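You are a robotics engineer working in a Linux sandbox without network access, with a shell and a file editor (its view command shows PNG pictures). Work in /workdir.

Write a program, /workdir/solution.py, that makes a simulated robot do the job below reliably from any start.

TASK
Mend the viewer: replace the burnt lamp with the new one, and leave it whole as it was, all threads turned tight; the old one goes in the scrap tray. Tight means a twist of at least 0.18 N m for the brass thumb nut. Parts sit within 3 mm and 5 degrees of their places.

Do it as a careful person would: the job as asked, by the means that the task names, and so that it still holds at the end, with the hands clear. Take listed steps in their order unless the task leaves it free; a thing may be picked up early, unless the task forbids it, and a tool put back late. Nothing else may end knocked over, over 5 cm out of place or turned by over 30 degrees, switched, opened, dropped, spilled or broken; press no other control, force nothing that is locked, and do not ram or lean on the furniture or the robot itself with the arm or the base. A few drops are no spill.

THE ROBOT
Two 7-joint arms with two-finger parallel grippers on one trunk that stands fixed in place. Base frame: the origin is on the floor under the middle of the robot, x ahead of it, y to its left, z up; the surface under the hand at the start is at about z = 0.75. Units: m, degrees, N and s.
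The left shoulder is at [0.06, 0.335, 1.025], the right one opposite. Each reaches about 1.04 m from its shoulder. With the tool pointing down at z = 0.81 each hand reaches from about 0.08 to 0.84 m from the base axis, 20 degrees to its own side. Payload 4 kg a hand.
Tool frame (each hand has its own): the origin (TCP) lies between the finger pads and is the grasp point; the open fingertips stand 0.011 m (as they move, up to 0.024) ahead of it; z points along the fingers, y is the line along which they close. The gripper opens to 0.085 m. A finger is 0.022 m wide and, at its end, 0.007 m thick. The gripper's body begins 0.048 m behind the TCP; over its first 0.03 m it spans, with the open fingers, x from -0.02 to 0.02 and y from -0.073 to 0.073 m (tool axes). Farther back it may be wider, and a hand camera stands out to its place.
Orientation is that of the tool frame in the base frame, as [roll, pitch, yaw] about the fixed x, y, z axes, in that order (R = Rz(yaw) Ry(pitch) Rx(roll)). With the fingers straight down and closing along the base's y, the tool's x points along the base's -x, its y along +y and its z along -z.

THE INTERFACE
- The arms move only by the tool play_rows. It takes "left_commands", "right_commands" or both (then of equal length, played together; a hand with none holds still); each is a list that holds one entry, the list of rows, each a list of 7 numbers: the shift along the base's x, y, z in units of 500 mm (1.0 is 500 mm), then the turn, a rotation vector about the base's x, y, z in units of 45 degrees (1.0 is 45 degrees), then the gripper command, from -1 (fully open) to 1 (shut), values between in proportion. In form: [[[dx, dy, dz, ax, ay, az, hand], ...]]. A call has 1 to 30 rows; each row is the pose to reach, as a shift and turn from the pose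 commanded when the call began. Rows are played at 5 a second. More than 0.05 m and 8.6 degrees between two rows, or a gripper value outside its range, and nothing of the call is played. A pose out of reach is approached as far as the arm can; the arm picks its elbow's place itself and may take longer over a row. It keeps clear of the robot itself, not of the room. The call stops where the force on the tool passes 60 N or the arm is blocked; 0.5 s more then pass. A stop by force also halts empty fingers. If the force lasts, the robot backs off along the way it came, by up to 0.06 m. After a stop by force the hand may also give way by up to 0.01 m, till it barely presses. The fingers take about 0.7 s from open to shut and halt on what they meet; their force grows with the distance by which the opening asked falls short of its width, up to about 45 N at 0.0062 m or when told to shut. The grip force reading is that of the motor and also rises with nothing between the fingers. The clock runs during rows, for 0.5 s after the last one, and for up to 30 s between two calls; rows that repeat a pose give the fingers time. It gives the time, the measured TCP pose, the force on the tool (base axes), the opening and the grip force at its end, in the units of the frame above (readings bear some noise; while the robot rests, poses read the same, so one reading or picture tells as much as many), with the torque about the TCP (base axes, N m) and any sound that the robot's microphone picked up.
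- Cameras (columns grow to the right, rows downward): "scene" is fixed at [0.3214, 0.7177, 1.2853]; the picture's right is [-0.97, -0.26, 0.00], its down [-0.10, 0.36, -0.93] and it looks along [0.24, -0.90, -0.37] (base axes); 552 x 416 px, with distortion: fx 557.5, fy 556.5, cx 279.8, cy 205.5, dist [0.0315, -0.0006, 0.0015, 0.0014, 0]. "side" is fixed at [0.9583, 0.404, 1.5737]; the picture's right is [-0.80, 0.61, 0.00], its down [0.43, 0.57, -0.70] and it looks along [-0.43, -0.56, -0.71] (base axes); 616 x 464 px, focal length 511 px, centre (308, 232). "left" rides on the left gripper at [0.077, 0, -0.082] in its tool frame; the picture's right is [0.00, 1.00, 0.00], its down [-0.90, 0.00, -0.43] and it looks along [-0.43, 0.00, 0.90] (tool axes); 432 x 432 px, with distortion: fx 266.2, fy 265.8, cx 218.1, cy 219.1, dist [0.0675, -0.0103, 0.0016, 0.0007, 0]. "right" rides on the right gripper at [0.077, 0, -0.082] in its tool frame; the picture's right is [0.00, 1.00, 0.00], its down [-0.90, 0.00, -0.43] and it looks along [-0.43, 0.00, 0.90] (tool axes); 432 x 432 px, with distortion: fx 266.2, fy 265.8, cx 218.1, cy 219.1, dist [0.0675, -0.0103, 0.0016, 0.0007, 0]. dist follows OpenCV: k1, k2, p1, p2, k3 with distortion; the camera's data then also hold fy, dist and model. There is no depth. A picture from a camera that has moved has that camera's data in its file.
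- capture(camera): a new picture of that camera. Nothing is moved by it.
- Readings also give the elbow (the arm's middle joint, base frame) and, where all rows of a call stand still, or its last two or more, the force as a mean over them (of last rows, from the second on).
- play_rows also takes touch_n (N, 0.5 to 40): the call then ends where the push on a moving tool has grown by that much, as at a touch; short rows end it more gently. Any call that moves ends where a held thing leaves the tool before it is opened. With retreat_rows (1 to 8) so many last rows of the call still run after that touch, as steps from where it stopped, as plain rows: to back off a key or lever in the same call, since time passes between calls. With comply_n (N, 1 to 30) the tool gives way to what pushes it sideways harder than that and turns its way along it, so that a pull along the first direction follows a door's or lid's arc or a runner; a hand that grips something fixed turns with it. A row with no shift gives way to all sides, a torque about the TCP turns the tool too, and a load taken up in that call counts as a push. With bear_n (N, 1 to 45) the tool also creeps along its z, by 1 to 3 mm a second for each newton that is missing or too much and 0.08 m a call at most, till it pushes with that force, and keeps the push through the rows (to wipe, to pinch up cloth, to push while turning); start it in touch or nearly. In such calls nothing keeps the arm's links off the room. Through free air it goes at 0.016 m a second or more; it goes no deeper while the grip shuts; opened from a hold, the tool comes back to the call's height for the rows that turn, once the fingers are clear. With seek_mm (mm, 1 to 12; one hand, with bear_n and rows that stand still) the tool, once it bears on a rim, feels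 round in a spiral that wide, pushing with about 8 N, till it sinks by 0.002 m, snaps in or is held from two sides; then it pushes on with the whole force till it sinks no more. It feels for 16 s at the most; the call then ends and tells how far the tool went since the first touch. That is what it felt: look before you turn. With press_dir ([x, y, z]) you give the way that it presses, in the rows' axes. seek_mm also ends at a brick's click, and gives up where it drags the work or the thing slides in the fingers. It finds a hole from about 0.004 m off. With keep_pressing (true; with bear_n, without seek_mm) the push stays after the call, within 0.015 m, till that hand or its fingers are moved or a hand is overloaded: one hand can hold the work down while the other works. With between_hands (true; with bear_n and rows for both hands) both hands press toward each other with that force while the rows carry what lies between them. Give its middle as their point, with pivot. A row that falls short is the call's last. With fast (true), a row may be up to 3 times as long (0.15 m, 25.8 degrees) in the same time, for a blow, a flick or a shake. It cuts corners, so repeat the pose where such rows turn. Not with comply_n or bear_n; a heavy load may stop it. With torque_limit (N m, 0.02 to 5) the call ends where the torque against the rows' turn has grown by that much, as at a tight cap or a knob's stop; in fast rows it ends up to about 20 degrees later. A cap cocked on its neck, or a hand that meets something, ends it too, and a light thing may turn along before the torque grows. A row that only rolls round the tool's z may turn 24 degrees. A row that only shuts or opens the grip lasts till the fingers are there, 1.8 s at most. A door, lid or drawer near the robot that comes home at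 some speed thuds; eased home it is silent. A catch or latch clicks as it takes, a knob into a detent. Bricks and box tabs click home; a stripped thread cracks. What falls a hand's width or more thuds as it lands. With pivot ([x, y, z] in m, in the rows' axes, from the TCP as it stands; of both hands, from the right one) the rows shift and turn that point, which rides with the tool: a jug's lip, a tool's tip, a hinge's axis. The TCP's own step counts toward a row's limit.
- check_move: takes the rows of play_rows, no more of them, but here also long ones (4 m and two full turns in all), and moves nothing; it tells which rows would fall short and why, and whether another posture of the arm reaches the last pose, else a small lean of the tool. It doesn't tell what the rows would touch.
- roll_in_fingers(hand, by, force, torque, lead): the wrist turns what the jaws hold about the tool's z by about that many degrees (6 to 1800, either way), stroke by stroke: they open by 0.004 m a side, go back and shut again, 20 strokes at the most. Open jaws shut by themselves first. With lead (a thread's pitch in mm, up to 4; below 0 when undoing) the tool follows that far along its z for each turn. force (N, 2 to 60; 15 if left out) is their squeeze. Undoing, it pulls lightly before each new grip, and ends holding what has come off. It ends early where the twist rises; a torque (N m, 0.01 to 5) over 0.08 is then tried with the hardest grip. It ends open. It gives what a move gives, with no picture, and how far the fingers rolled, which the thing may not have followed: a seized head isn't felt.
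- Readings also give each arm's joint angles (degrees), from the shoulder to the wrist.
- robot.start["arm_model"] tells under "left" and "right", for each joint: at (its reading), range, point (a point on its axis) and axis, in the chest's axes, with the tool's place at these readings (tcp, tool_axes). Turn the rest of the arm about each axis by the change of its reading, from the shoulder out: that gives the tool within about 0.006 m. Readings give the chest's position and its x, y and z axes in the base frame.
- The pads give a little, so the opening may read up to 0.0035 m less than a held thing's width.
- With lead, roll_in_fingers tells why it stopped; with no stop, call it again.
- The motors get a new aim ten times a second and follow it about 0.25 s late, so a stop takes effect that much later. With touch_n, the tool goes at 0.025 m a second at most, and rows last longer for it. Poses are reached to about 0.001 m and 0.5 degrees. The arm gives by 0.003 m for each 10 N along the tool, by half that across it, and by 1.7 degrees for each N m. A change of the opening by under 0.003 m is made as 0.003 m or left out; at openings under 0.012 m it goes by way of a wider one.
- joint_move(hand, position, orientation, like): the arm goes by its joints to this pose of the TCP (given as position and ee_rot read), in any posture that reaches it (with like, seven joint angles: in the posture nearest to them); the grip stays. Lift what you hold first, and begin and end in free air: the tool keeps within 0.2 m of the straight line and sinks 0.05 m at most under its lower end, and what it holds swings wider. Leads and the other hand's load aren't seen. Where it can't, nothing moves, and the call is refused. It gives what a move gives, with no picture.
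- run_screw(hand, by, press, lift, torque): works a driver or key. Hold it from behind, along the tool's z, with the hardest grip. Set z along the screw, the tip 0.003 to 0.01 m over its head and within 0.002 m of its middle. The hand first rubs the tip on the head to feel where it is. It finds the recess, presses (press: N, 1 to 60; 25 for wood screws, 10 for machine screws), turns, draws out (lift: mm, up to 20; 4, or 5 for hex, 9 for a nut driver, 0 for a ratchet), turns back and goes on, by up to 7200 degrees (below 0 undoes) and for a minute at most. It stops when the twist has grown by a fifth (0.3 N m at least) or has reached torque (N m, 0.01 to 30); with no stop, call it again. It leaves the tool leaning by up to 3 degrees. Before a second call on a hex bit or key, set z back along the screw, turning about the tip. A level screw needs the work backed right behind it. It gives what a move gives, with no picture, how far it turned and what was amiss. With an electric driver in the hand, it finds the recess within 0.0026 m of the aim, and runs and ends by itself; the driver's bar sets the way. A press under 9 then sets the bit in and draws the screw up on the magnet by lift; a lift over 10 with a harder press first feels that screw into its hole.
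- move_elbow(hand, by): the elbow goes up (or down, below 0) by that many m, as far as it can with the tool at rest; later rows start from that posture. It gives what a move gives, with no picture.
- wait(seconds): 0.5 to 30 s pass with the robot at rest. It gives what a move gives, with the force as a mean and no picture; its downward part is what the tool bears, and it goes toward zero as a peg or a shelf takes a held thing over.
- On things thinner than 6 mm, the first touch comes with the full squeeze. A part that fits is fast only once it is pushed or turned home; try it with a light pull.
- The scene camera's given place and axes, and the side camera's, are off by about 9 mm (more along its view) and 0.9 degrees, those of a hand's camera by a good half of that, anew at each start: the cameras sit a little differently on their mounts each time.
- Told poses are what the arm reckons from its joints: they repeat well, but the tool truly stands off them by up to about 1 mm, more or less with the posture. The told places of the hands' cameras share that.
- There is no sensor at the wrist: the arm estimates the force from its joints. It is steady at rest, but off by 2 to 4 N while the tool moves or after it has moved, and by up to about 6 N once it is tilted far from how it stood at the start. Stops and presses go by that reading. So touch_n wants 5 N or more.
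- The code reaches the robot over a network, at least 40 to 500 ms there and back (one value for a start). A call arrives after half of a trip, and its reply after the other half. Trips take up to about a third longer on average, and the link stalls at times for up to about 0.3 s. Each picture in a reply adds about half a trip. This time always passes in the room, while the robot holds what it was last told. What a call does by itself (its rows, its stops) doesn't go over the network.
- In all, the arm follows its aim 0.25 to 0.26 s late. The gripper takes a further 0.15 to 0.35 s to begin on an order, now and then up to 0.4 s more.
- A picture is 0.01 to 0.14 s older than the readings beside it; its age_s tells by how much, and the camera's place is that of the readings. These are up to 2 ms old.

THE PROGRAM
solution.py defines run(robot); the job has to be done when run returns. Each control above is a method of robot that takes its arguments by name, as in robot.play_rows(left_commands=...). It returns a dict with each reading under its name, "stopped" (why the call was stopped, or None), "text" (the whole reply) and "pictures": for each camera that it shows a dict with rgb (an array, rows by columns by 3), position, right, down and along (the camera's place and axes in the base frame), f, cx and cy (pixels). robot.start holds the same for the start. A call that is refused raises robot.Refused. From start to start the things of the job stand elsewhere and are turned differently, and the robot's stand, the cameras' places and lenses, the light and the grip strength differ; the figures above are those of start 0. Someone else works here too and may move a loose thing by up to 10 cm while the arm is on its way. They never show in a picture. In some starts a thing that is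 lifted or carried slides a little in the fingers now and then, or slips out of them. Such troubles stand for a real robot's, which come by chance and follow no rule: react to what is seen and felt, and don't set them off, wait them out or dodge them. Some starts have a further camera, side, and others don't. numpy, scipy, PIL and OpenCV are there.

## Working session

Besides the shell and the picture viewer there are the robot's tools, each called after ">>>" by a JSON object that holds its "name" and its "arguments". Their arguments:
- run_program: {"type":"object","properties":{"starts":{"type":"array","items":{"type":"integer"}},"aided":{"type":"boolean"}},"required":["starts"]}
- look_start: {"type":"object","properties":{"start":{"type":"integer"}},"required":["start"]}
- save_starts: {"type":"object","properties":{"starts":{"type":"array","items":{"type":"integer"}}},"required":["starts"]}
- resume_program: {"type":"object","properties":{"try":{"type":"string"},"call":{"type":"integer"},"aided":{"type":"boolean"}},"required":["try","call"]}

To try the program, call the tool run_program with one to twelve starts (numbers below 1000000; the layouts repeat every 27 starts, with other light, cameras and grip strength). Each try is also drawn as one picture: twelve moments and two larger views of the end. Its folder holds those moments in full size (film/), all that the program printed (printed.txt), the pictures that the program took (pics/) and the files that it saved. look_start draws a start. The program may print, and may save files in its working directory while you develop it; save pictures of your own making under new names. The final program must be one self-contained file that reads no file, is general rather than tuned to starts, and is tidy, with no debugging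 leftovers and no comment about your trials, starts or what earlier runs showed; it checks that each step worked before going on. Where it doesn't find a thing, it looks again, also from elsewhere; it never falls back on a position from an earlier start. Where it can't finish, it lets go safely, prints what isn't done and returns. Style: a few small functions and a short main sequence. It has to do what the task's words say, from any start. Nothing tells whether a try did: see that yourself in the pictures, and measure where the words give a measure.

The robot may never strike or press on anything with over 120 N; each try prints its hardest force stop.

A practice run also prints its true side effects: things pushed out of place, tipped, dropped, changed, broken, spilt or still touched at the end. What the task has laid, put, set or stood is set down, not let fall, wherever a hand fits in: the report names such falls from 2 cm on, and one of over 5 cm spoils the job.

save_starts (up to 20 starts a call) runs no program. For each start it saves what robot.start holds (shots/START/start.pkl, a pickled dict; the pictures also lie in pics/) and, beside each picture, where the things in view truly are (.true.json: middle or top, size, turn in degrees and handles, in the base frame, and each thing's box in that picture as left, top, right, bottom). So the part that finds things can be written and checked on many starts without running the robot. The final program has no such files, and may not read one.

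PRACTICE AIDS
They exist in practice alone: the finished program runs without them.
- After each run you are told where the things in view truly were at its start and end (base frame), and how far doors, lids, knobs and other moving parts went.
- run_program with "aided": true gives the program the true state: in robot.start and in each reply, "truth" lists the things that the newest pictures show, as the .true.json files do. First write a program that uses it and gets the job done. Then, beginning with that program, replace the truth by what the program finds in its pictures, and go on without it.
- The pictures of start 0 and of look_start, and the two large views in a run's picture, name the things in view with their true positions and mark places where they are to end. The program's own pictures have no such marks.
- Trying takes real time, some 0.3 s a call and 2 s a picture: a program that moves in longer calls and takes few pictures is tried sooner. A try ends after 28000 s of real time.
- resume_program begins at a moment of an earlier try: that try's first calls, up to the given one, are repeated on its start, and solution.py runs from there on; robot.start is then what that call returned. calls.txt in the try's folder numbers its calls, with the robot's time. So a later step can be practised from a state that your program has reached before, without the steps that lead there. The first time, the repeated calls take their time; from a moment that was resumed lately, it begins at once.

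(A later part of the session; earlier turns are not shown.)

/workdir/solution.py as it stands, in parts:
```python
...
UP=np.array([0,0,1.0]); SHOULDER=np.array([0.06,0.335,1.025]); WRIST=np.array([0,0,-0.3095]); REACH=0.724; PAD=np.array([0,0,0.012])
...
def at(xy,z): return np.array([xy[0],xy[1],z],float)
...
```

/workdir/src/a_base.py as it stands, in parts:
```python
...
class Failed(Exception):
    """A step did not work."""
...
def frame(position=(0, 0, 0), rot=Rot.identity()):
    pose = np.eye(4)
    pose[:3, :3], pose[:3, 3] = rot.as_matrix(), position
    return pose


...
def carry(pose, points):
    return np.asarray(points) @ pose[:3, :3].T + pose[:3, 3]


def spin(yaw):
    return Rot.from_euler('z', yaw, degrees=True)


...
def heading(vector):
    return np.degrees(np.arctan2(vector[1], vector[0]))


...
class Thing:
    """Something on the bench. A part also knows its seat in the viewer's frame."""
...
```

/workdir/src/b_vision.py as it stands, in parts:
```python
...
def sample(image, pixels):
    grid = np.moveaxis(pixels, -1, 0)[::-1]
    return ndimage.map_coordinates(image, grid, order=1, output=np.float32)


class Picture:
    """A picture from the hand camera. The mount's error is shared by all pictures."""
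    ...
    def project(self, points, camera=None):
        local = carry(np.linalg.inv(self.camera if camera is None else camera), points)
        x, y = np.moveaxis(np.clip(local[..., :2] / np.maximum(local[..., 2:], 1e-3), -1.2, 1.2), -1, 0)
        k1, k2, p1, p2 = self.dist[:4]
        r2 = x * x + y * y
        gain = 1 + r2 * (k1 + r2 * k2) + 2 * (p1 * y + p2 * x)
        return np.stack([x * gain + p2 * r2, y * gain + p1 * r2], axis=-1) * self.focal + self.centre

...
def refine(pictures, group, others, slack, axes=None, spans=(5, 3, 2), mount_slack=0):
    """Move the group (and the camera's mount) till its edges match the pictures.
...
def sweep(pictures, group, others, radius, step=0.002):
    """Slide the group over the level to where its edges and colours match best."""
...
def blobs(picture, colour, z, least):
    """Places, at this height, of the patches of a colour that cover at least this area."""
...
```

View /workdir/v/a.jpg

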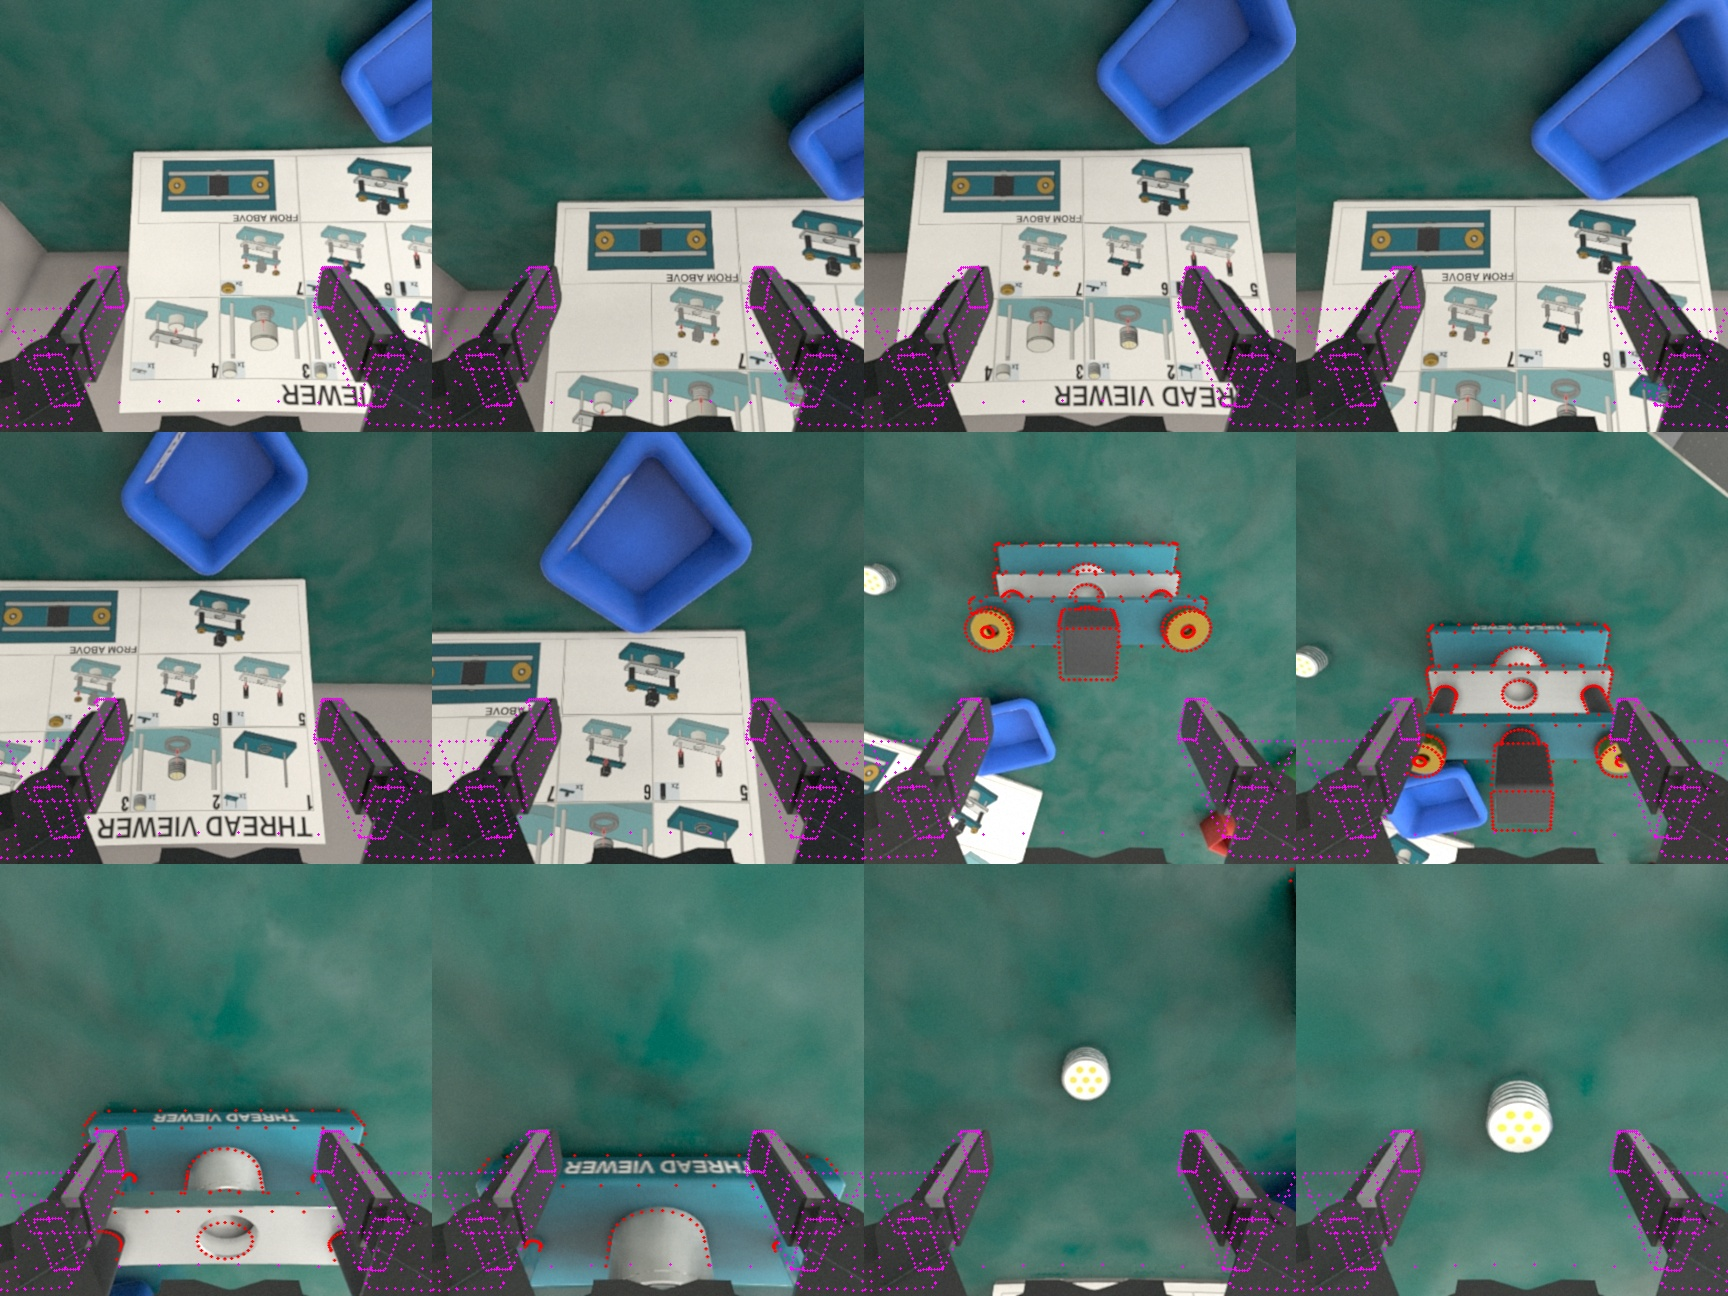

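```bash
cd /workdir/src && cat > c_arm.py <<'E'

# ---------------------------------------------------------------- moving

def tool_turn(yaw, lean):
    """Fingers down; a positive lean takes the wrist away from the camera's side."""
    return Rot.from_euler('yz', [180 + lean, yaw], degrees=True)


def wound(yaw, point):
    """The same yaw within the wrist's one turn, whose middle has the camera on the far side."""
    bearing = heading(point - SHOULDER)
    return bearing + (yaw - bearing) % 360


def off_middle(yaw, point):
    return abs(yaw - heading(point - SHOULDER) - 180)


def tool_pose(point, yaw, lean, tip):
    """The tool's pose that puts tip at the point, and its tilt toward the shoulder for lack of reach."""
    axis = np.cross(point - SHOULDER, UP)
    axis, turn, tilt = axis / np.linalg.norm(axis), tool_turn(yaw, lean), 0.0
    for _ in range(8):
        rot = Rot.from_rotvec(axis * tilt) * turn
        short = np.linalg.norm(point + rot.apply(WRIST - tip) - SHOULDER) - REACH
        if short < 1e-5:
            break
        tilt += short / 0.36
    return frame(point - rot.apply(tip), rot), np.degrees(tilt)


def turn_between(a, b):
    return Rot.from_matrix(b[:3, :3] @ a[:3, :3].T).as_rotvec(degrees=True)


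class Arm:
    """The left arm, steered by a point of the tool (tip), a yaw, a lean and an opening."""

    def __init__(self, robot):
        self.robot, self.tip, self.lean, self.opening = robot, PAD, 0.0, OPEN
        self.least_gap = 0.0
        self.read(robot.start)
        self.follow()

    def read(self, reply):
        self.pose = frame(reply['left_position'], Rot.from_euler('xyz', reply['left_ee_rot'], degrees=True))
        self.gap = reply['left_finger_gap']

    def follow(self):
        """Take the measured pose as the commanded one, as the robot does after a stop."""
        self.aim, self.point = self.pose, carry(self.pose, self.tip)
        self.yaw = wound(heading(self.pose[:3, 1]) - 90, self.point)

    def steer_by(self, tip):
        self.tip, self.point = tip, carry(self.aim, tip)

    def leg(self, start, step=0.035, turn=8.0, **goal):
        """Evenly spaced states from start to the goal, none farther apart than a row allows."""
        end = {**start, **goal}
        count = 1 + int(max(np.linalg.norm(end['point'] - start['point']) / step, abs(end['yaw'] - start['yaw']) / turn) - 1e-6)
        while True:
            states = [{key: start[key] + (end[key] - start[key]) * k / count for key in start} for k in range(count + 1)]
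            poses = [tool_pose(state['point'], state['yaw'], state['lean'], self.tip)[0] for state in states]
            if all(np.linalg.norm(turn_between(a, b)) < turn + 0.05 and np.linalg.norm((b - a)[:3, 3]) < 0.045
                   for a, b in zip(poses, poses[1:])):
                return [({**state, 'opening': end['opening']}, pose) for state, pose in zip(states[1:], poses[1:])]
            count += 1 + count // 10

    def play(self, legs, **options):
        """Play the legs one after the other. False if the robot stopped short."""
        state = {'point': self.point, 'yaw': self.yaw, 'lean': self.lean, 'opening': self.opening}
        path = []
        if not np.allclose(self.aim, tool_pose(self.point, self.yaw, self.lean, self.tip)[0], atol=0.004):
            legs = [{}, *legs]
        for leg in legs:
            path += self.leg(state, **leg)
            state = path[-1][0]
        for first in range(0, len(path), 30):
            rows, turned = [], np.zeros(3)
            for state, pose in path[first:first + 30]:
                short = turn_between(self.aim, pose)
                long = short * (1 - 360 / (np.linalg.norm(short) + 1e-9))
                turned = min(short, long, key=lambda way: np.linalg.norm(way - turned))
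                grip = np.clip(1 - 2 * state['opening'] / OPEN, -1, 1)
                rows.append(np.r_[(pose - self.aim)[:3, 3] / 0.5, turned / 45, grip].tolist())
            reply = self.robot.play_rows(left_commands=[rows], **options)
            self.read(reply)
            self.aim = pose
            self.point, self.yaw, self.lean, self.opening = state.values()
            note_move(self, reply, legs, options)  #D
            short = bool(reply['stopped']) or 'out of reach' in reply['text']
            if short or 'bear_n' in options:
                self.follow()
            if self.gap < self.least_gap:
                raise Failed('the part slipped out of the fingers')
            if short:
                return False
        return True

    def move(self, *legs):
        if not self.play(legs):
            raise Failed('the arm was stopped')

    def go(self, **goal):
        self.move(goal)

    def rise(self, by, step=0.02):
        self.go(point=self.point + by * UP, step=step)

    def height(self):
        return carry(self.pose, self.tip)[2]


def park_right_arm(robot):
    shift = np.array([0.24, -0.3, 1.2]) - robot.start['right_position']
    shares = np.linspace(0, 1, 7 + int(np.linalg.norm(shift) / 0.04))[1:]
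    robot.play_rows(right_commands=[[[*(shift * share / 0.5).tolist(), 0, 0, -0.9 * share, -1] for share in shares.tolist()]])

E
cat > d_bench.py <<'E'

# ---------------------------------------------------------------- the bench

CELL, CORNER, CELLS = 0.0025, np.array([0.0, -0.65]), (480, 520)


def cells(points):
    return tuple(np.moveaxis(np.clip((points[..., :2] - CORNER) / CELL + 0.5, 0, np.subtract(CELLS, 1)).astype(int), -1, 0))


def grown(heights, margin):
    width = 2 * int(round(margin / CELL)) + 1
    return cv2.dilate(heights, cv2.getStructuringElement(cv2.MORPH_ELLIPSE, (width, width)))


def draw_heights(heights, thing):
    for solid in thing.solids:
        corners = carry(thing.pose, np.vstack([solid.corners + solid.middle + z * UP for z in (solid.low, solid.high)]))
        layer = np.zeros_like(heights)
        cv2.fillConvexPoly(layer, cv2.convexHull(np.column_stack(cells(corners)[::-1]).astype(np.int32)), float(corners[:, 2].max()))
        np.maximum(heights, layer, out=heights)


def hull(solids):
    """Points on the solids, close enough together to test them against the height map."""
    points = []
    for solid in solids:
        outline = solid.rim(2 + int(max(solid.a, solid.b or 0) / 0.005))[0]
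        outline = np.vstack([outline, solid.corners + solid.middle, (outline + solid.middle) / 2])
        points += [outline + z * UP for z in np.linspace(solid.low, solid.high, 2 + int((solid.high - solid.low) / 0.03))]
    return np.vstack(points)


class Bench:
    """What is known of the things on the table and of the free mat between them."""

    def __init__(self):
        self.base, self.tray, self.new_lamp = Thing('base'), Thing('tray'), Thing('new lamp', (0, 0, 0.022))
        self.burnt_lamp, self.diffuser = Thing('burnt lamp', (0, 0, 0.022)), Thing('diffuser', (0, 0, 0.022))
        self.plate, self.bridge = Thing('plate', (0, 0, 0.058)), Thing('bridge', (0, 0, 0.12))
        self.sleeves = [Thing('sleeve', (x, 0, 0.07)) for x in ENDS]
        self.nuts = [Thing('nut', (x, 0, 0.132)) for x in ENDS]
        self.parts = [self.new_lamp, self.burnt_lamp, self.diffuser, self.plate, *self.sleeves, self.bridge, *self.nuts]
        self.new_lamp.seated = False
        self.mount, self.free = np.eye(4), np.zeros(CELLS, np.float32)

    def things(self, *without):
        return [thing for thing in (self.base, self.tray, *self.parts) if thing.pose is not None and thing not in without]

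    def viewer(self):
        return [self.base] + [part for part in self.parts if part.seated]

    def set_viewer(self, pose):
        for thing in self.viewer():
            thing.pose = pose if thing is self.base else pose @ thing.seat

    def note_free(self, pictures):
        """Mark as free what these pictures show of the mat, and the ground under known things."""
        grid = np.stack([*(CORNER[:, None, None] + CELL * np.indices(CELLS)), np.full(CELLS, TABLE)], axis=-1)
        for picture in pictures:
            mat = cv2.morphologyEx(picture.masks['mat'], cv2.MORPH_OPEN, np.ones((9, 9)))
            self.free[sample(mat, picture.project(grid)) > 0.9] = 1
        covered = np.zeros_like(self.free)
        for thing in self.things():
            draw_heights(covered, thing)
        self.free[grown(covered, 0.015) > 0] = 1

    def heights(self, *without):
        """The height map. Whatever is not free counts as a slope that rises from its outline."""
        inside = cv2.distanceTransform(np.uint8(self.free == 0), cv2.DIST_L2, 3) * CELL
        heights = TABLE + np.where(inside > 0, np.minimum(0.02 + 1.5 * inside, 0.2), 0).astype(np.float32)
        for thing in self.things(*without):
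            draw_heights(heights, thing)
        return heights

E
cat > e_job.py <<'E'

# ---------------------------------------------------------------- finding things

def resting(thing, place, rot, support=TABLE):
    """The pose of a thing that lies on a level support, turned like this, with its middle over the place."""
    points = rot.apply(hull(thing.solids))
    return frame(at(place - (points.max(axis=0) + points.min(axis=0)) / 2, support - points[:, 2].min()), rot)


LEVEL = (0.004, 0.004, 0, 0, 0, 0.04)


class Job:
    def __init__(self, robot):
        self.robot, self.arm, self.bench = robot, Arm(robot), Bench()
        self.held, self.grasp = None, None

    def picture(self):
        shot = self.robot.capture(camera='left')['pictures']['left']
        return Picture(shot, self.arm.pose, self.arm.gap, self.bench.mount)

    def overview(self, x=0.54):
        """Pictures of the whole work area from high up."""
        self.arm.go(point=at(self.arm.point, max(self.arm.point[2], 1.04)))
        pictures = []
        for y in sorted((0.22, 0.0, -0.22), reverse=bool(self.arm.point[1] > 0)):
            point = np.array([x, y, 1.08])
            self.arm.go(point=point, yaw=heading(point - SHOULDER) / 2 + 180, lean=12.0, opening=OPEN)
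            pictures.append(self.picture())
        return pictures

    def find_viewer(self, pictures):
        bench, best = self.bench, (0, None)
        for place in (place for picture in pictures for place in blobs(picture, 'teal', TABLE + 0.04, 0.0012)):
            for yaw in range(0, 180, 10):
                bench.set_viewer(frame(at(place, TABLE), spin(yaw)))
                best = max(best, (sweep(pictures, bench.viewer(), [], 0.05, 0.005), bench.base.pose), key=lambda pair: pair[0])
        bench.set_viewer(best[1])
        return refine(pictures, bench.viewer(), [], LEVEL, spans=(8, 5, 3))
E
cat > z_dev.py <<'E'

# ---------------------------------------------------------------- development only
import pickle, traceback, time
np.set_printoptions(suppress=True,precision=4,linewidth=250)
LOG=open('log.txt','w')
def note(*a): print(*a,file=LOG,flush=True)
def note_move(s,rep,legs,options):
    extra=' | '.join(l for l in rep['text'].split('\n') if not l.startswith(('t:','left_','right_','chest','left joints','right joints')))[:260]
    note('  m t%.1f %s y%.0f l%.1f e%.1f err %s r%s F%s gap %.4f/%.0f J%s %s %s'%(rep['t'],s.point,s.yaw,s.lean,tool_pose(s.point,s.yaw,s.lean,s.tip)[1],np.round((s.pose-s.aim)[:3,3]*1e3,1),np.round(turn_between(s.aim,s.pose),1),np.array(rep['left_force']),s.gap,rep['left_finger_force'],[int(j) for j in rep['left_joint angles']],options or '',extra))
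class Recorder:
    def __init__(s,robot):
        s.robot,s.start,s.Refused,s.calls,s.n=robot,robot.start,robot.Refused,[],0; s.keep('start',{},robot.start)
    def keep(s,name,kw,rep):
        r=dict(rep)
        if r.get('pictures'):
            r['pictures']={c:{**p,'rgb':cv2.imencode('.png',p['rgb'])[1].tobytes()} for c,p in r['pictures'].items()}
            if name=='capture': s.n+=1; note('  pic',s.n-1,'t%.1f'%rep.get('t',0),'call',len(s.calls))
        with open('calls.pkl','ab') as f: pickle.dump((name,kw,r),f)
        s.calls.append(name)
    def __getattr__(s,name):
        def call(**kw):
            rep=getattr(s.robot,name)(**kw); s.keep(name,kw,rep); return rep
        return call
_run=run
def run(robot):
    try: _run(Recorder(robot))
    except Exception: note(traceback.format_exc()); print('CRASH')
E
cat > /workdir/build.py <<'E'
import glob,sys,re
src=''.join(open(f).read() for f in sorted(glob.glob('/workdir/src/[a-y]_*.py')))
if 'final' in sys.argv:
    src=''.join(l for l in src.splitlines(True) if not l.rstrip().endswith('#D'))
else:
    for a in sys.argv[1:]: src+=open(a).read()
    src+=open('/workdir/src/z_dev.py').read()
compile(src,'s','exec'); open('/workdir/solution.py','w').write(src); print(len(src.splitlines()),'lines')
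E
cat > /workdir/x_survey.py <<'E'
def run(robot):
    job=Job(robot); arm=job.arm; park_right_arm(robot)
    pics=job.overview()
    t=[t for t in robot.start['truth'] if t['name']=='viewer base'][0]
    c=np.array(t['centre']); bar=t['yaw']
    ys=sorted(wound(bar+45+90*k,c) for k in range(4)); b=heading(c-SHOULDER); ys=[float(np.clip(y,b+30,b+330)) for y in ys]
    arm.go(point=at(c,0.99),yaw=ys[1],lean=0.0)
    for y in ys[1::-1]+ys[2:]:
        arm.go(yaw=y,turn=23); job.picture()
    arm.go(point=at(c,0.965))
    for y in ys[::-1]:
        arm.go(yaw=y,turn=23); job.picture()
    for y in (bar,bar+90):
        arm.go(yaw=float(np.clip(wound(y,c),b+30,b+330)),turn=23); job.picture()
E
cd /workdir && python3 build.py x_survey.py
```

```text
629 lines
```

```bash
cd /workdir; ls; wc -l src/*.py; cat build.py; cat src/a_base.py
```

```text
ana.py
build.py
c1.py
exp9.py
lib0.py
lib1.py
lib2.py
mont.py
off.py
pics
reach.py
runs
sh.py
shots
solution.py
src
start0
tools_load.py
v
x_survey.py
  181 src/a_base.py
  175 src/b_vision.py
  118 src/c_arm.py
   75 src/d_bench.py
   39 src/e_job.py
   27 src/z_dev.py
  615 total
import glob,sys,re
src=''.join(open(f).read() for f in sorted(glob.glob('/workdir/src/[a-y]_*.py')))
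if 'final' in sys.argv:
    src=''.join(l for l in src.splitlines(True) if not l.rstrip().endswith('#D'))
else:
    for a in sys.argv[1:]: src+=open(a).read()
    src+=open('/workdir/src/z_dev.py').read()
compile(src,'s','exec'); open('/workdir/solution.py','w').write(src); print(len(src.splitlines()),'lines')
"""Mend the viewer: take it apart, swap the lamp, build it up again and tighten the nuts.

The left arm does the work. Its hand camera finds the parts by fitting their known shapes to the
pictures, and a height map of the bench decides how the hand may stand and travel.
"""
import cv2
import numpy as np
from scipy import ndimage
from scipy.optimize import least_squares
from scipy.spatial.transform import Rotation as Rot

TABLE = 0.75
UP = np.array([0.0, 0.0, 1.0])
SHOULDER = np.array([0.06, 0.335, 1.025])
WRIST = np.array([0.0, 0.0, -0.3095])      # in the tool frame
PAD = np.array([0.0, 0.0, 0.012])          # where the pads bear, in the tool frame
REACH = 0.724                              # from the shoulder to the wrist
OPEN = 0.085
POST_X, POST_TOP = 0.07, 0.141             # in the viewer's frame
PITCH = 0.00125


class Failed(Exception):
    """A step did not work."""


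# ---------------------------------------------------------------- geometry

def frame(position=(0, 0, 0), rot=Rot.identity()):
    pose = np.eye(4)
    pose[:3, :3], pose[:3, 3] = rot.as_matrix(), position
    return pose


def twist(six):
    return frame(six[:3], Rot.from_rotvec(six[3:]))


def carry(pose, points):
    return np.asarray(points) @ pose[:3, :3].T + pose[:3, 3]


def spin(yaw):
    return Rot.from_euler('z', yaw, degrees=True)


def at(point, z):
    return np.array([point[0], point[1], z])


def heading(vector):
    return np.degrees(np.arctan2(vector[1], vector[0]))


def apart(a, b):
    return np.linalg.norm(np.subtract(a[:2], b[:2]))


def around(angles):
    return np.column_stack([np.cos(angles), np.sin(angles), 0 * angles])


class Solid:
    """An upright box (half sizes a, b) or cylinder (radius a) in a thing's own frame."""

    def __init__(self, colour, low, high, a, b=None, x=0.0, y=0.0, holes=(), wall=None):
        self.colour, self.wall = colour, wall or colour
        self.low, self.high, self.a, self.b, self.holes = low, high, a, b, holes
        self.middle = np.array([x, y, 0.0])
        if b:
            self.corners = np.array([[a, b, 0], [-a, b, 0], [-a, -b, 0], [a, -b, 0]])
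        else:
            self.corners = a * around(np.arange(20) * np.pi / 10)
        self.sides = np.roll(self.corners, -1, axis=0) - self.corners
        normals = np.cross(self.sides, UP) / np.linalg.norm(self.sides, axis=1)[:, None]
        self.normals = np.vstack([normals, UP, -UP])
        self.offsets = np.r_[np.sum(normals * (self.corners + self.middle), axis=1), high, -low]

    def hides(self, points, eye):
        """Which points the solid hides from the eye."""
        outside = points @ self.normals.T - self.offsets + 0.0003
        rate = (eye - points) @ self.normals.T
        crossing = -outside / np.where(abs(rate) < 1e-12, 1e-12, rate)
        enter = np.max(np.where(rate < 0, crossing, 0), axis=1)
        return enter < np.min(np.where(rate < 0, 1, crossing), axis=1)

    def rim(self, count):
        """Points round the outline, with its direction there."""
        if self.b:
            shares = (np.arange(count) + 0.5) / count
            points = self.corners[:, None] + shares[:, None] * self.sides[:, None]
            return points.reshape(-1, 3) + self.middle, np.repeat(self.sides, count, axis=0)
        ring = around(np.arange(3 * count) * 2 * np.pi / (3 * count))
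        return self.a * ring + self.middle, np.cross(UP, ring)

    def edges(self, eye):
        """Points and directions of the edges and outlines that the eye may see."""
        points, along = self.rim(10)
        lines = [(points + z * UP, along) for z in (self.low, self.high)]
        ring = around(np.arange(24) * np.pi / 12)
        for x, radius, z in self.holes:
            lines.append((radius * ring + self.middle + (x, 0, z), np.cross(UP, ring)))
        feet = self.corners
        if not self.b:
            grazing = np.arccos(min(1, self.a / apart(eye, self.middle)))
            feet = self.a * around(np.radians(heading(eye - self.middle)) + np.array([-grazing, grazing]))
        for z in np.arange(self.low + 0.002, self.high, max(0.004, (self.high - self.low) / 10)):
            lines.append((feet + self.middle + z * UP, feet * 0 + UP))
        return [np.vstack(part) for part in zip(*lines)]

    def faces(self):
        """Points on the faces, with the colour that each should show."""
        outline = self.rim(5)[0]
        inner = np.vstack([self.middle + share * (outline - self.middle) for share in (0.65, 0.85)])
        for x, radius, _ in self.holes:
            inner = inner[np.linalg.norm(inner - self.middle - (x, 0, 0), axis=1) > radius + 0.001]
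        levels = np.linspace(self.low, self.high, 4)[1:3]
        return [(self.colour, np.vstack([inner + self.low * UP, inner + self.high * UP])),
                (self.wall, np.vstack([outline + z * UP for z in levels]))]


def bored(radius, *levels, xs=(0.0,)):
    return [(x, radius, z) for x in xs for z in levels]


ENDS = (-POST_X, POST_X)
SHAPES = {
    'base': [Solid('teal', 0, 0.022, 0.095, 0.045),
             Solid('black', 0.022, 0.028, 0.022, holes=bored(0.016, 0.028))]
            + [Solid(None, 0.022, POST_TOP, 0.004, x=x) for x in ENDS],
    'tray': [Solid('blue', 0, 0.036, 0.046, 0.036), Solid('blue', 0.036, 0.04, 0.068, 0.058)],
    'new lamp': [Solid('pale', 0, 0.026, 0.015, wall='any')],
    'burnt lamp': [Solid('any', 0, 0.026, 0.015)],
    'diffuser': [Solid('pale', 0, 0.036, 0.027, holes=bored(0.023, 0))],
    'plate': [Solid('pale', 0, 0.012, 0.085, 0.025,
                    holes=bored(0.016, 0, 0.012) + bored(0.005, 0, 0.012, xs=ENDS))],
    'sleeve': [Solid('black', 0, 0.05, 0.01, holes=bored(0.005, 0, 0.05))],
    'bridge': [Solid('teal', 0, 0.012, 0.085, 0.018, holes=bored(0.005, 0, 0.012, xs=ENDS)),
               Solid('black', 0.012, 0.028, 0.014), Solid('black', 0.028, 0.062, 0.017, 0.017)],
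    'nut': [Solid(None, 0, 0.005, 0.009),
            Solid('brass', 0.005, 0.015, 0.015, holes=bored(0.004, 0.015), wall='any')],
}


def fingertip(gap):
    """How far the fingertips stand ahead of the TCP."""
    return np.sqrt(0.057 ** 2 - (gap / 2 - 0.005) ** 2) - 0.033


def fingers(gap):
    tip, wide = fingertip(gap), 0.05 + 0.27 * gap
    solids = [Solid(None, -0.08, -0.048, 0.02, 0.04)]
    for side in (-1, 1):
        for low, high, a, inner, outer in ((tip - 0.04, tip, 0.011, gap / 2, gap / 2 + 0.008),
                                           (-0.05, tip - 0.026, 0.014, gap / 2 + 0.002, gap / 2 + 0.024),
                                           (-0.08, -0.03, 0.02, gap / 2 + 0.004, wide)):
            solids.append(Solid(None, low, high, a, (outer - inner) / 2, y=side * (outer + inner) / 2))
    return solids


HOUSING = [Solid(None, -0.12, -0.076, 0.02, 0.025, x=0.082), Solid(None, -0.12, -0.076, 0.015, 0.022, x=-0.042),
           Solid(None, -0.3, -0.08, 0.045), Solid(None, -0.12, -0.09, 0.02, 0.025, x=0.045)]


class Thing:
    """Something on the bench. A part also knows its seat in the viewer's frame."""

    def __init__(self, name, seat=None, solids=None, pose=None):
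        self.name, self.solids = name, solids or SHAPES[name]
        self.seat, self.pose = None if seat is None else frame(seat), pose
        self.seated = seat is not None

    @property
    def place(self):
        return self.pose[:3, 3]

    def hides(self, points, eye):
        back = np.linalg.inv(self.pose)
        points, eye = carry(back, points), carry(back, eye)
        return np.any([solid.hides(points, eye) for solid in self.solids], axis=0)
```

```bash
cd /workdir; cat src/b_vision.py
```

```text
# ---------------------------------------------------------------- seeing

def colour_masks(rgb):
    smooth = cv2.GaussianBlur(rgb.astype(np.float32) / 255, (0, 0), 1.0)
    hue, sat, val = cv2.split(cv2.cvtColor(smooth, cv2.COLOR_RGB2HSV))
    green = (abs(hue - 163) < 17) & (sat > 0.3)
    mat_hue, mat_val = np.median(hue[green]), np.median(val[green])
    mat = (abs(hue - mat_hue) < 13) & (sat > 0.25)
    return {'mat': mat, 'any': ~mat,
            'teal': (abs(hue - mat_hue - 27) < 14) & (sat > 0.35),
            'blue': (abs(hue - 228) < 18) & (sat > 0.5),
            'brass': (abs(hue - 45) < 17) & (sat > 0.45) & (val > 0.7 * mat_val),
            'pale': ((sat < 0.25) | (abs(hue - 50) < 20) & (val > 1.8 * mat_val)) & (val > mat_val),
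            'black': (sat < 0.35) & (val < 1.1 * mat_val)}


def sample(image, pixels):
    grid = np.moveaxis(pixels, -1, 0)[::-1]
    return ndimage.map_coordinates(image, grid, order=1, output=np.float32)


class Picture:
    """A picture from the hand camera. The mount's error is shared by all pictures."""

    def __init__(self, shot, tool_pose, gap, mount):
        axes = np.column_stack([shot['right'], shot['down'], shot['along']])
        self.told, self.mount = frame(shot['position'], Rot.from_matrix(axes)), mount
        self.focal, self.centre = np.array([shot['f'], shot['fy']]), np.array([shot['cx'], shot['cy']])
        self.dist, self.size = np.array(shot['dist'], float), np.array(shot['rgb'].shape[1::-1])
        self.hand = Thing('hand', solids=fingers(gap), pose=tool_pose)
        self.masks = {name: mask.astype(np.uint8) for name, mask in colour_masks(shot['rgb']).items()}
        self.tones = cv2.split(cv2.GaussianBlur(np.sqrt(shot['rgb'].astype(np.float32) / 255), (0, 0), 0.8))

    @property
    def camera(self):
        return self.told @ self.mount

    def project(self, points, camera=None):
        local = carry(np.linalg.inv(self.camera if camera is None else camera), points)
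        x, y = np.moveaxis(np.clip(local[..., :2] / np.maximum(local[..., 2:], 1e-3), -1.2, 1.2), -1, 0)
        k1, k2, p1, p2 = self.dist[:4]
        r2 = x * x + y * y
        gain = 1 + r2 * (k1 + r2 * k2) + 2 * (p1 * y + p2 * x)
        return np.stack([x * gain + p2 * r2, y * gain + p1 * r2], axis=-1) * self.focal + self.centre

    def at_height(self, pixel, z):
        flat = cv2.undistortPoints(np.array([[(pixel - self.centre) / self.focal]]), np.eye(3), self.dist)
        eye, ray = self.camera[:3, 3], self.camera[:3, :3] @ np.append(flat, 1)
        return eye + ray * (z - eye[2]) / ray[2]

    def shows(self, points, things):
        pixels = self.project(points)
        seen = np.all((pixels > 3) & (pixels < self.size - 4), axis=1)
        for thing in [self.hand, *things]:
            seen &= ~thing.hides(points, self.camera[:3, 3])
        return seen

    def edges(self, group, others):
        """The group's visible edge points and the directions across them in the picture."""
        points, along = [], []
        for thing in group:
            for solid in thing.solids:
                spots, ways = solid.edges(carry(np.linalg.inv(thing.pose), self.camera[:3, 3]))
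                points.append(carry(thing.pose, spots))
                along.append(ways @ thing.pose[:3, :3].T)
        points, along = np.vstack(points), np.vstack(along)
        seen = self.shows(points, group + others)
        step = self.project(points[seen] + 1e-4 * along[seen]) - self.project(points[seen])
        return points[seen], step[:, ::-1] * (1, -1) / (np.linalg.norm(step, axis=1)[:, None] + 1e-12)

    def faces(self, group, others):
        """The group's visible face points, by colour."""
        found = {}
        for thing in group:
            for colour, spots in (face for solid in thing.solids for face in solid.faces() if face[0]):
                found.setdefault(colour, []).append(carry(thing.pose, spots))
        found = {colour: np.vstack(spots) for colour, spots in found.items()}
        return {colour: spots[self.shows(spots, group + others)] for colour, spots in found.items()}

    def contrast(self, pixels, across):
        """How sharply the colour changes across these pixels."""
        return np.sqrt(sum((sample(tone, pixels + across) - sample(tone, pixels - across)) ** 2
                           for tone in self.tones))

    def nearest_edges(self, pixels, across, span):
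        """The edge pixel that best matches each pixel, and how clear it is (0 to 1)."""
        steps = np.arange(-span - 1, span + 1.1, 0.5)
        profile = self.contrast(pixels[:, None] + steps[:, None] * across[:, None], across[:, None] * 0.75)
        before, middle, after = profile[:, :-2], profile[:, 1:-1], profile[:, 2:]
        clear = np.where((middle >= before) & (middle > after), middle ** 2 / (middle ** 2 + 0.03 ** 2), 0)
        best = np.arange(len(pixels)), np.argmax(clear * np.exp(-0.5 * (steps[1:-1] / span) ** 2), axis=1)
        bend = np.minimum(before[best] - 2 * middle[best] + after[best], -1e-9)
        shift = steps[1:-1][best[1]] + np.clip(0.25 * (before[best] - after[best]) / bend, -0.5, 0.5)
        return pixels + shift[:, None] * across, clear[best]


def refine(pictures, group, others, slack, axes=None, spans=(5, 3, 2), mount_slack=0):
    """Move the group (and the camera's mount) till its edges match the pictures.

    slack gives the likely error of the shift and the turn, in the given axes or the base's.
    """
    axes = frame(group[0].place) if axes is None else axes
    back, slack = np.linalg.inv(axes), np.r_[slack, np.zeros(6) + mount_slack]
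    free = np.flatnonzero(slack)
    starts, mounted = [thing.pose for thing in group], pictures[0].mount.copy()
    motion, guess = np.eye(4), np.zeros(len(free))

    def moved(values):
        full = np.zeros(12)
        full[free] = values * slack[free]
        return axes @ twist(full[:6]) @ back, mounted @ twist(full[6:])

    def misfit(values):
        body, mount = moved(values)
        return np.concatenate([0.5 * values] + [
            clear * np.sum((picture.project(carry(body, points), picture.told @ mount) - found) * across, axis=1)
            for picture, points, across, found, clear in matches])

    for span in spans:
        matches = []
        for picture in pictures:
            points, across = picture.edges(group, others)
            matches.append((picture, carry(np.linalg.inv(motion), points), across,
                            *picture.nearest_edges(picture.project(points), across, span)))
        guess = least_squares(misfit, guess, loss='cauchy', f_scale=0.3 * span, max_nfev=12).x
        motion, pictures[0].mount[:] = moved(guess)
        for thing, start in zip(group, starts):
            thing.pose = motion @ start
    return agreement(pictures, group, others)


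def agreement(pictures, group, others):
    """The share of the group's edges that the pictures show, times the share of its colours."""
    edges, colours = [], []
    for picture in pictures:
        points, across = picture.edges(group, others)
        pixels = picture.project(points)
        found, clear = picture.nearest_edges(pixels, across, 1.5)
        edges.append(clear * np.exp(-0.5 * np.sum((found - pixels) ** 2, axis=1) / 1.5 ** 2))
        colours += [sample(picture.masks[colour], picture.project(spots))
                    for colour, spots in picture.faces(group, others).items()]
    edges, colours = np.concatenate(edges), np.concatenate(colours)
    return edges.sum() / (len(edges) + 3) * colours.sum() / (len(colours) + 1)


def sweep(pictures, group, others, radius, step=0.002):
    """Slide the group over the level to where its edges and colours match best."""
    steps = np.arange(-radius, radius + 1e-6, step)
    shifts = np.array([(x, y, 0) for x in steps for y in steps])[:, None]
    edges, colours = [], []
    for picture in pictures:
        points, across = picture.edges(group, others)
        few = slice(None, None, 1 + len(points) // 80)
        change = picture.contrast(picture.project(points[few] + shifts), across[few] * 2)
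        edges.append(change / (change + 0.08))
        colours += [sample(picture.masks[colour], picture.project(spots[::1 + len(spots) // 40] + shifts))
                    for colour, spots in picture.faces(group, others).items()]
    edges, colours = np.hstack(edges), np.hstack(colours)
    scores = edges.sum(axis=1) / (edges.shape[1] + 3) * colours.sum(axis=1) / (colours.shape[1] + 1)
    for thing in group:
        thing.pose = frame(shifts[np.argmax(scores), 0]) @ thing.pose
    return scores.max()


def blobs(picture, colour, z, least):
    """Places, at this height, of the patches of a colour that cover at least this area."""
    count, _, stats, middles = cv2.connectedComponentsWithStats(
        cv2.morphologyEx(picture.masks[colour], cv2.MORPH_OPEN, np.ones((3, 3))))
    for area, middle in zip(stats[1:count, cv2.CC_STAT_AREA], middles[1:count]):
        place = picture.at_height(middle, z)
        area = area * np.sum((place - picture.camera[:3, 3]) ** 2) / picture.focal.prod()
        if least < area < 30 * least:
            yield place
```

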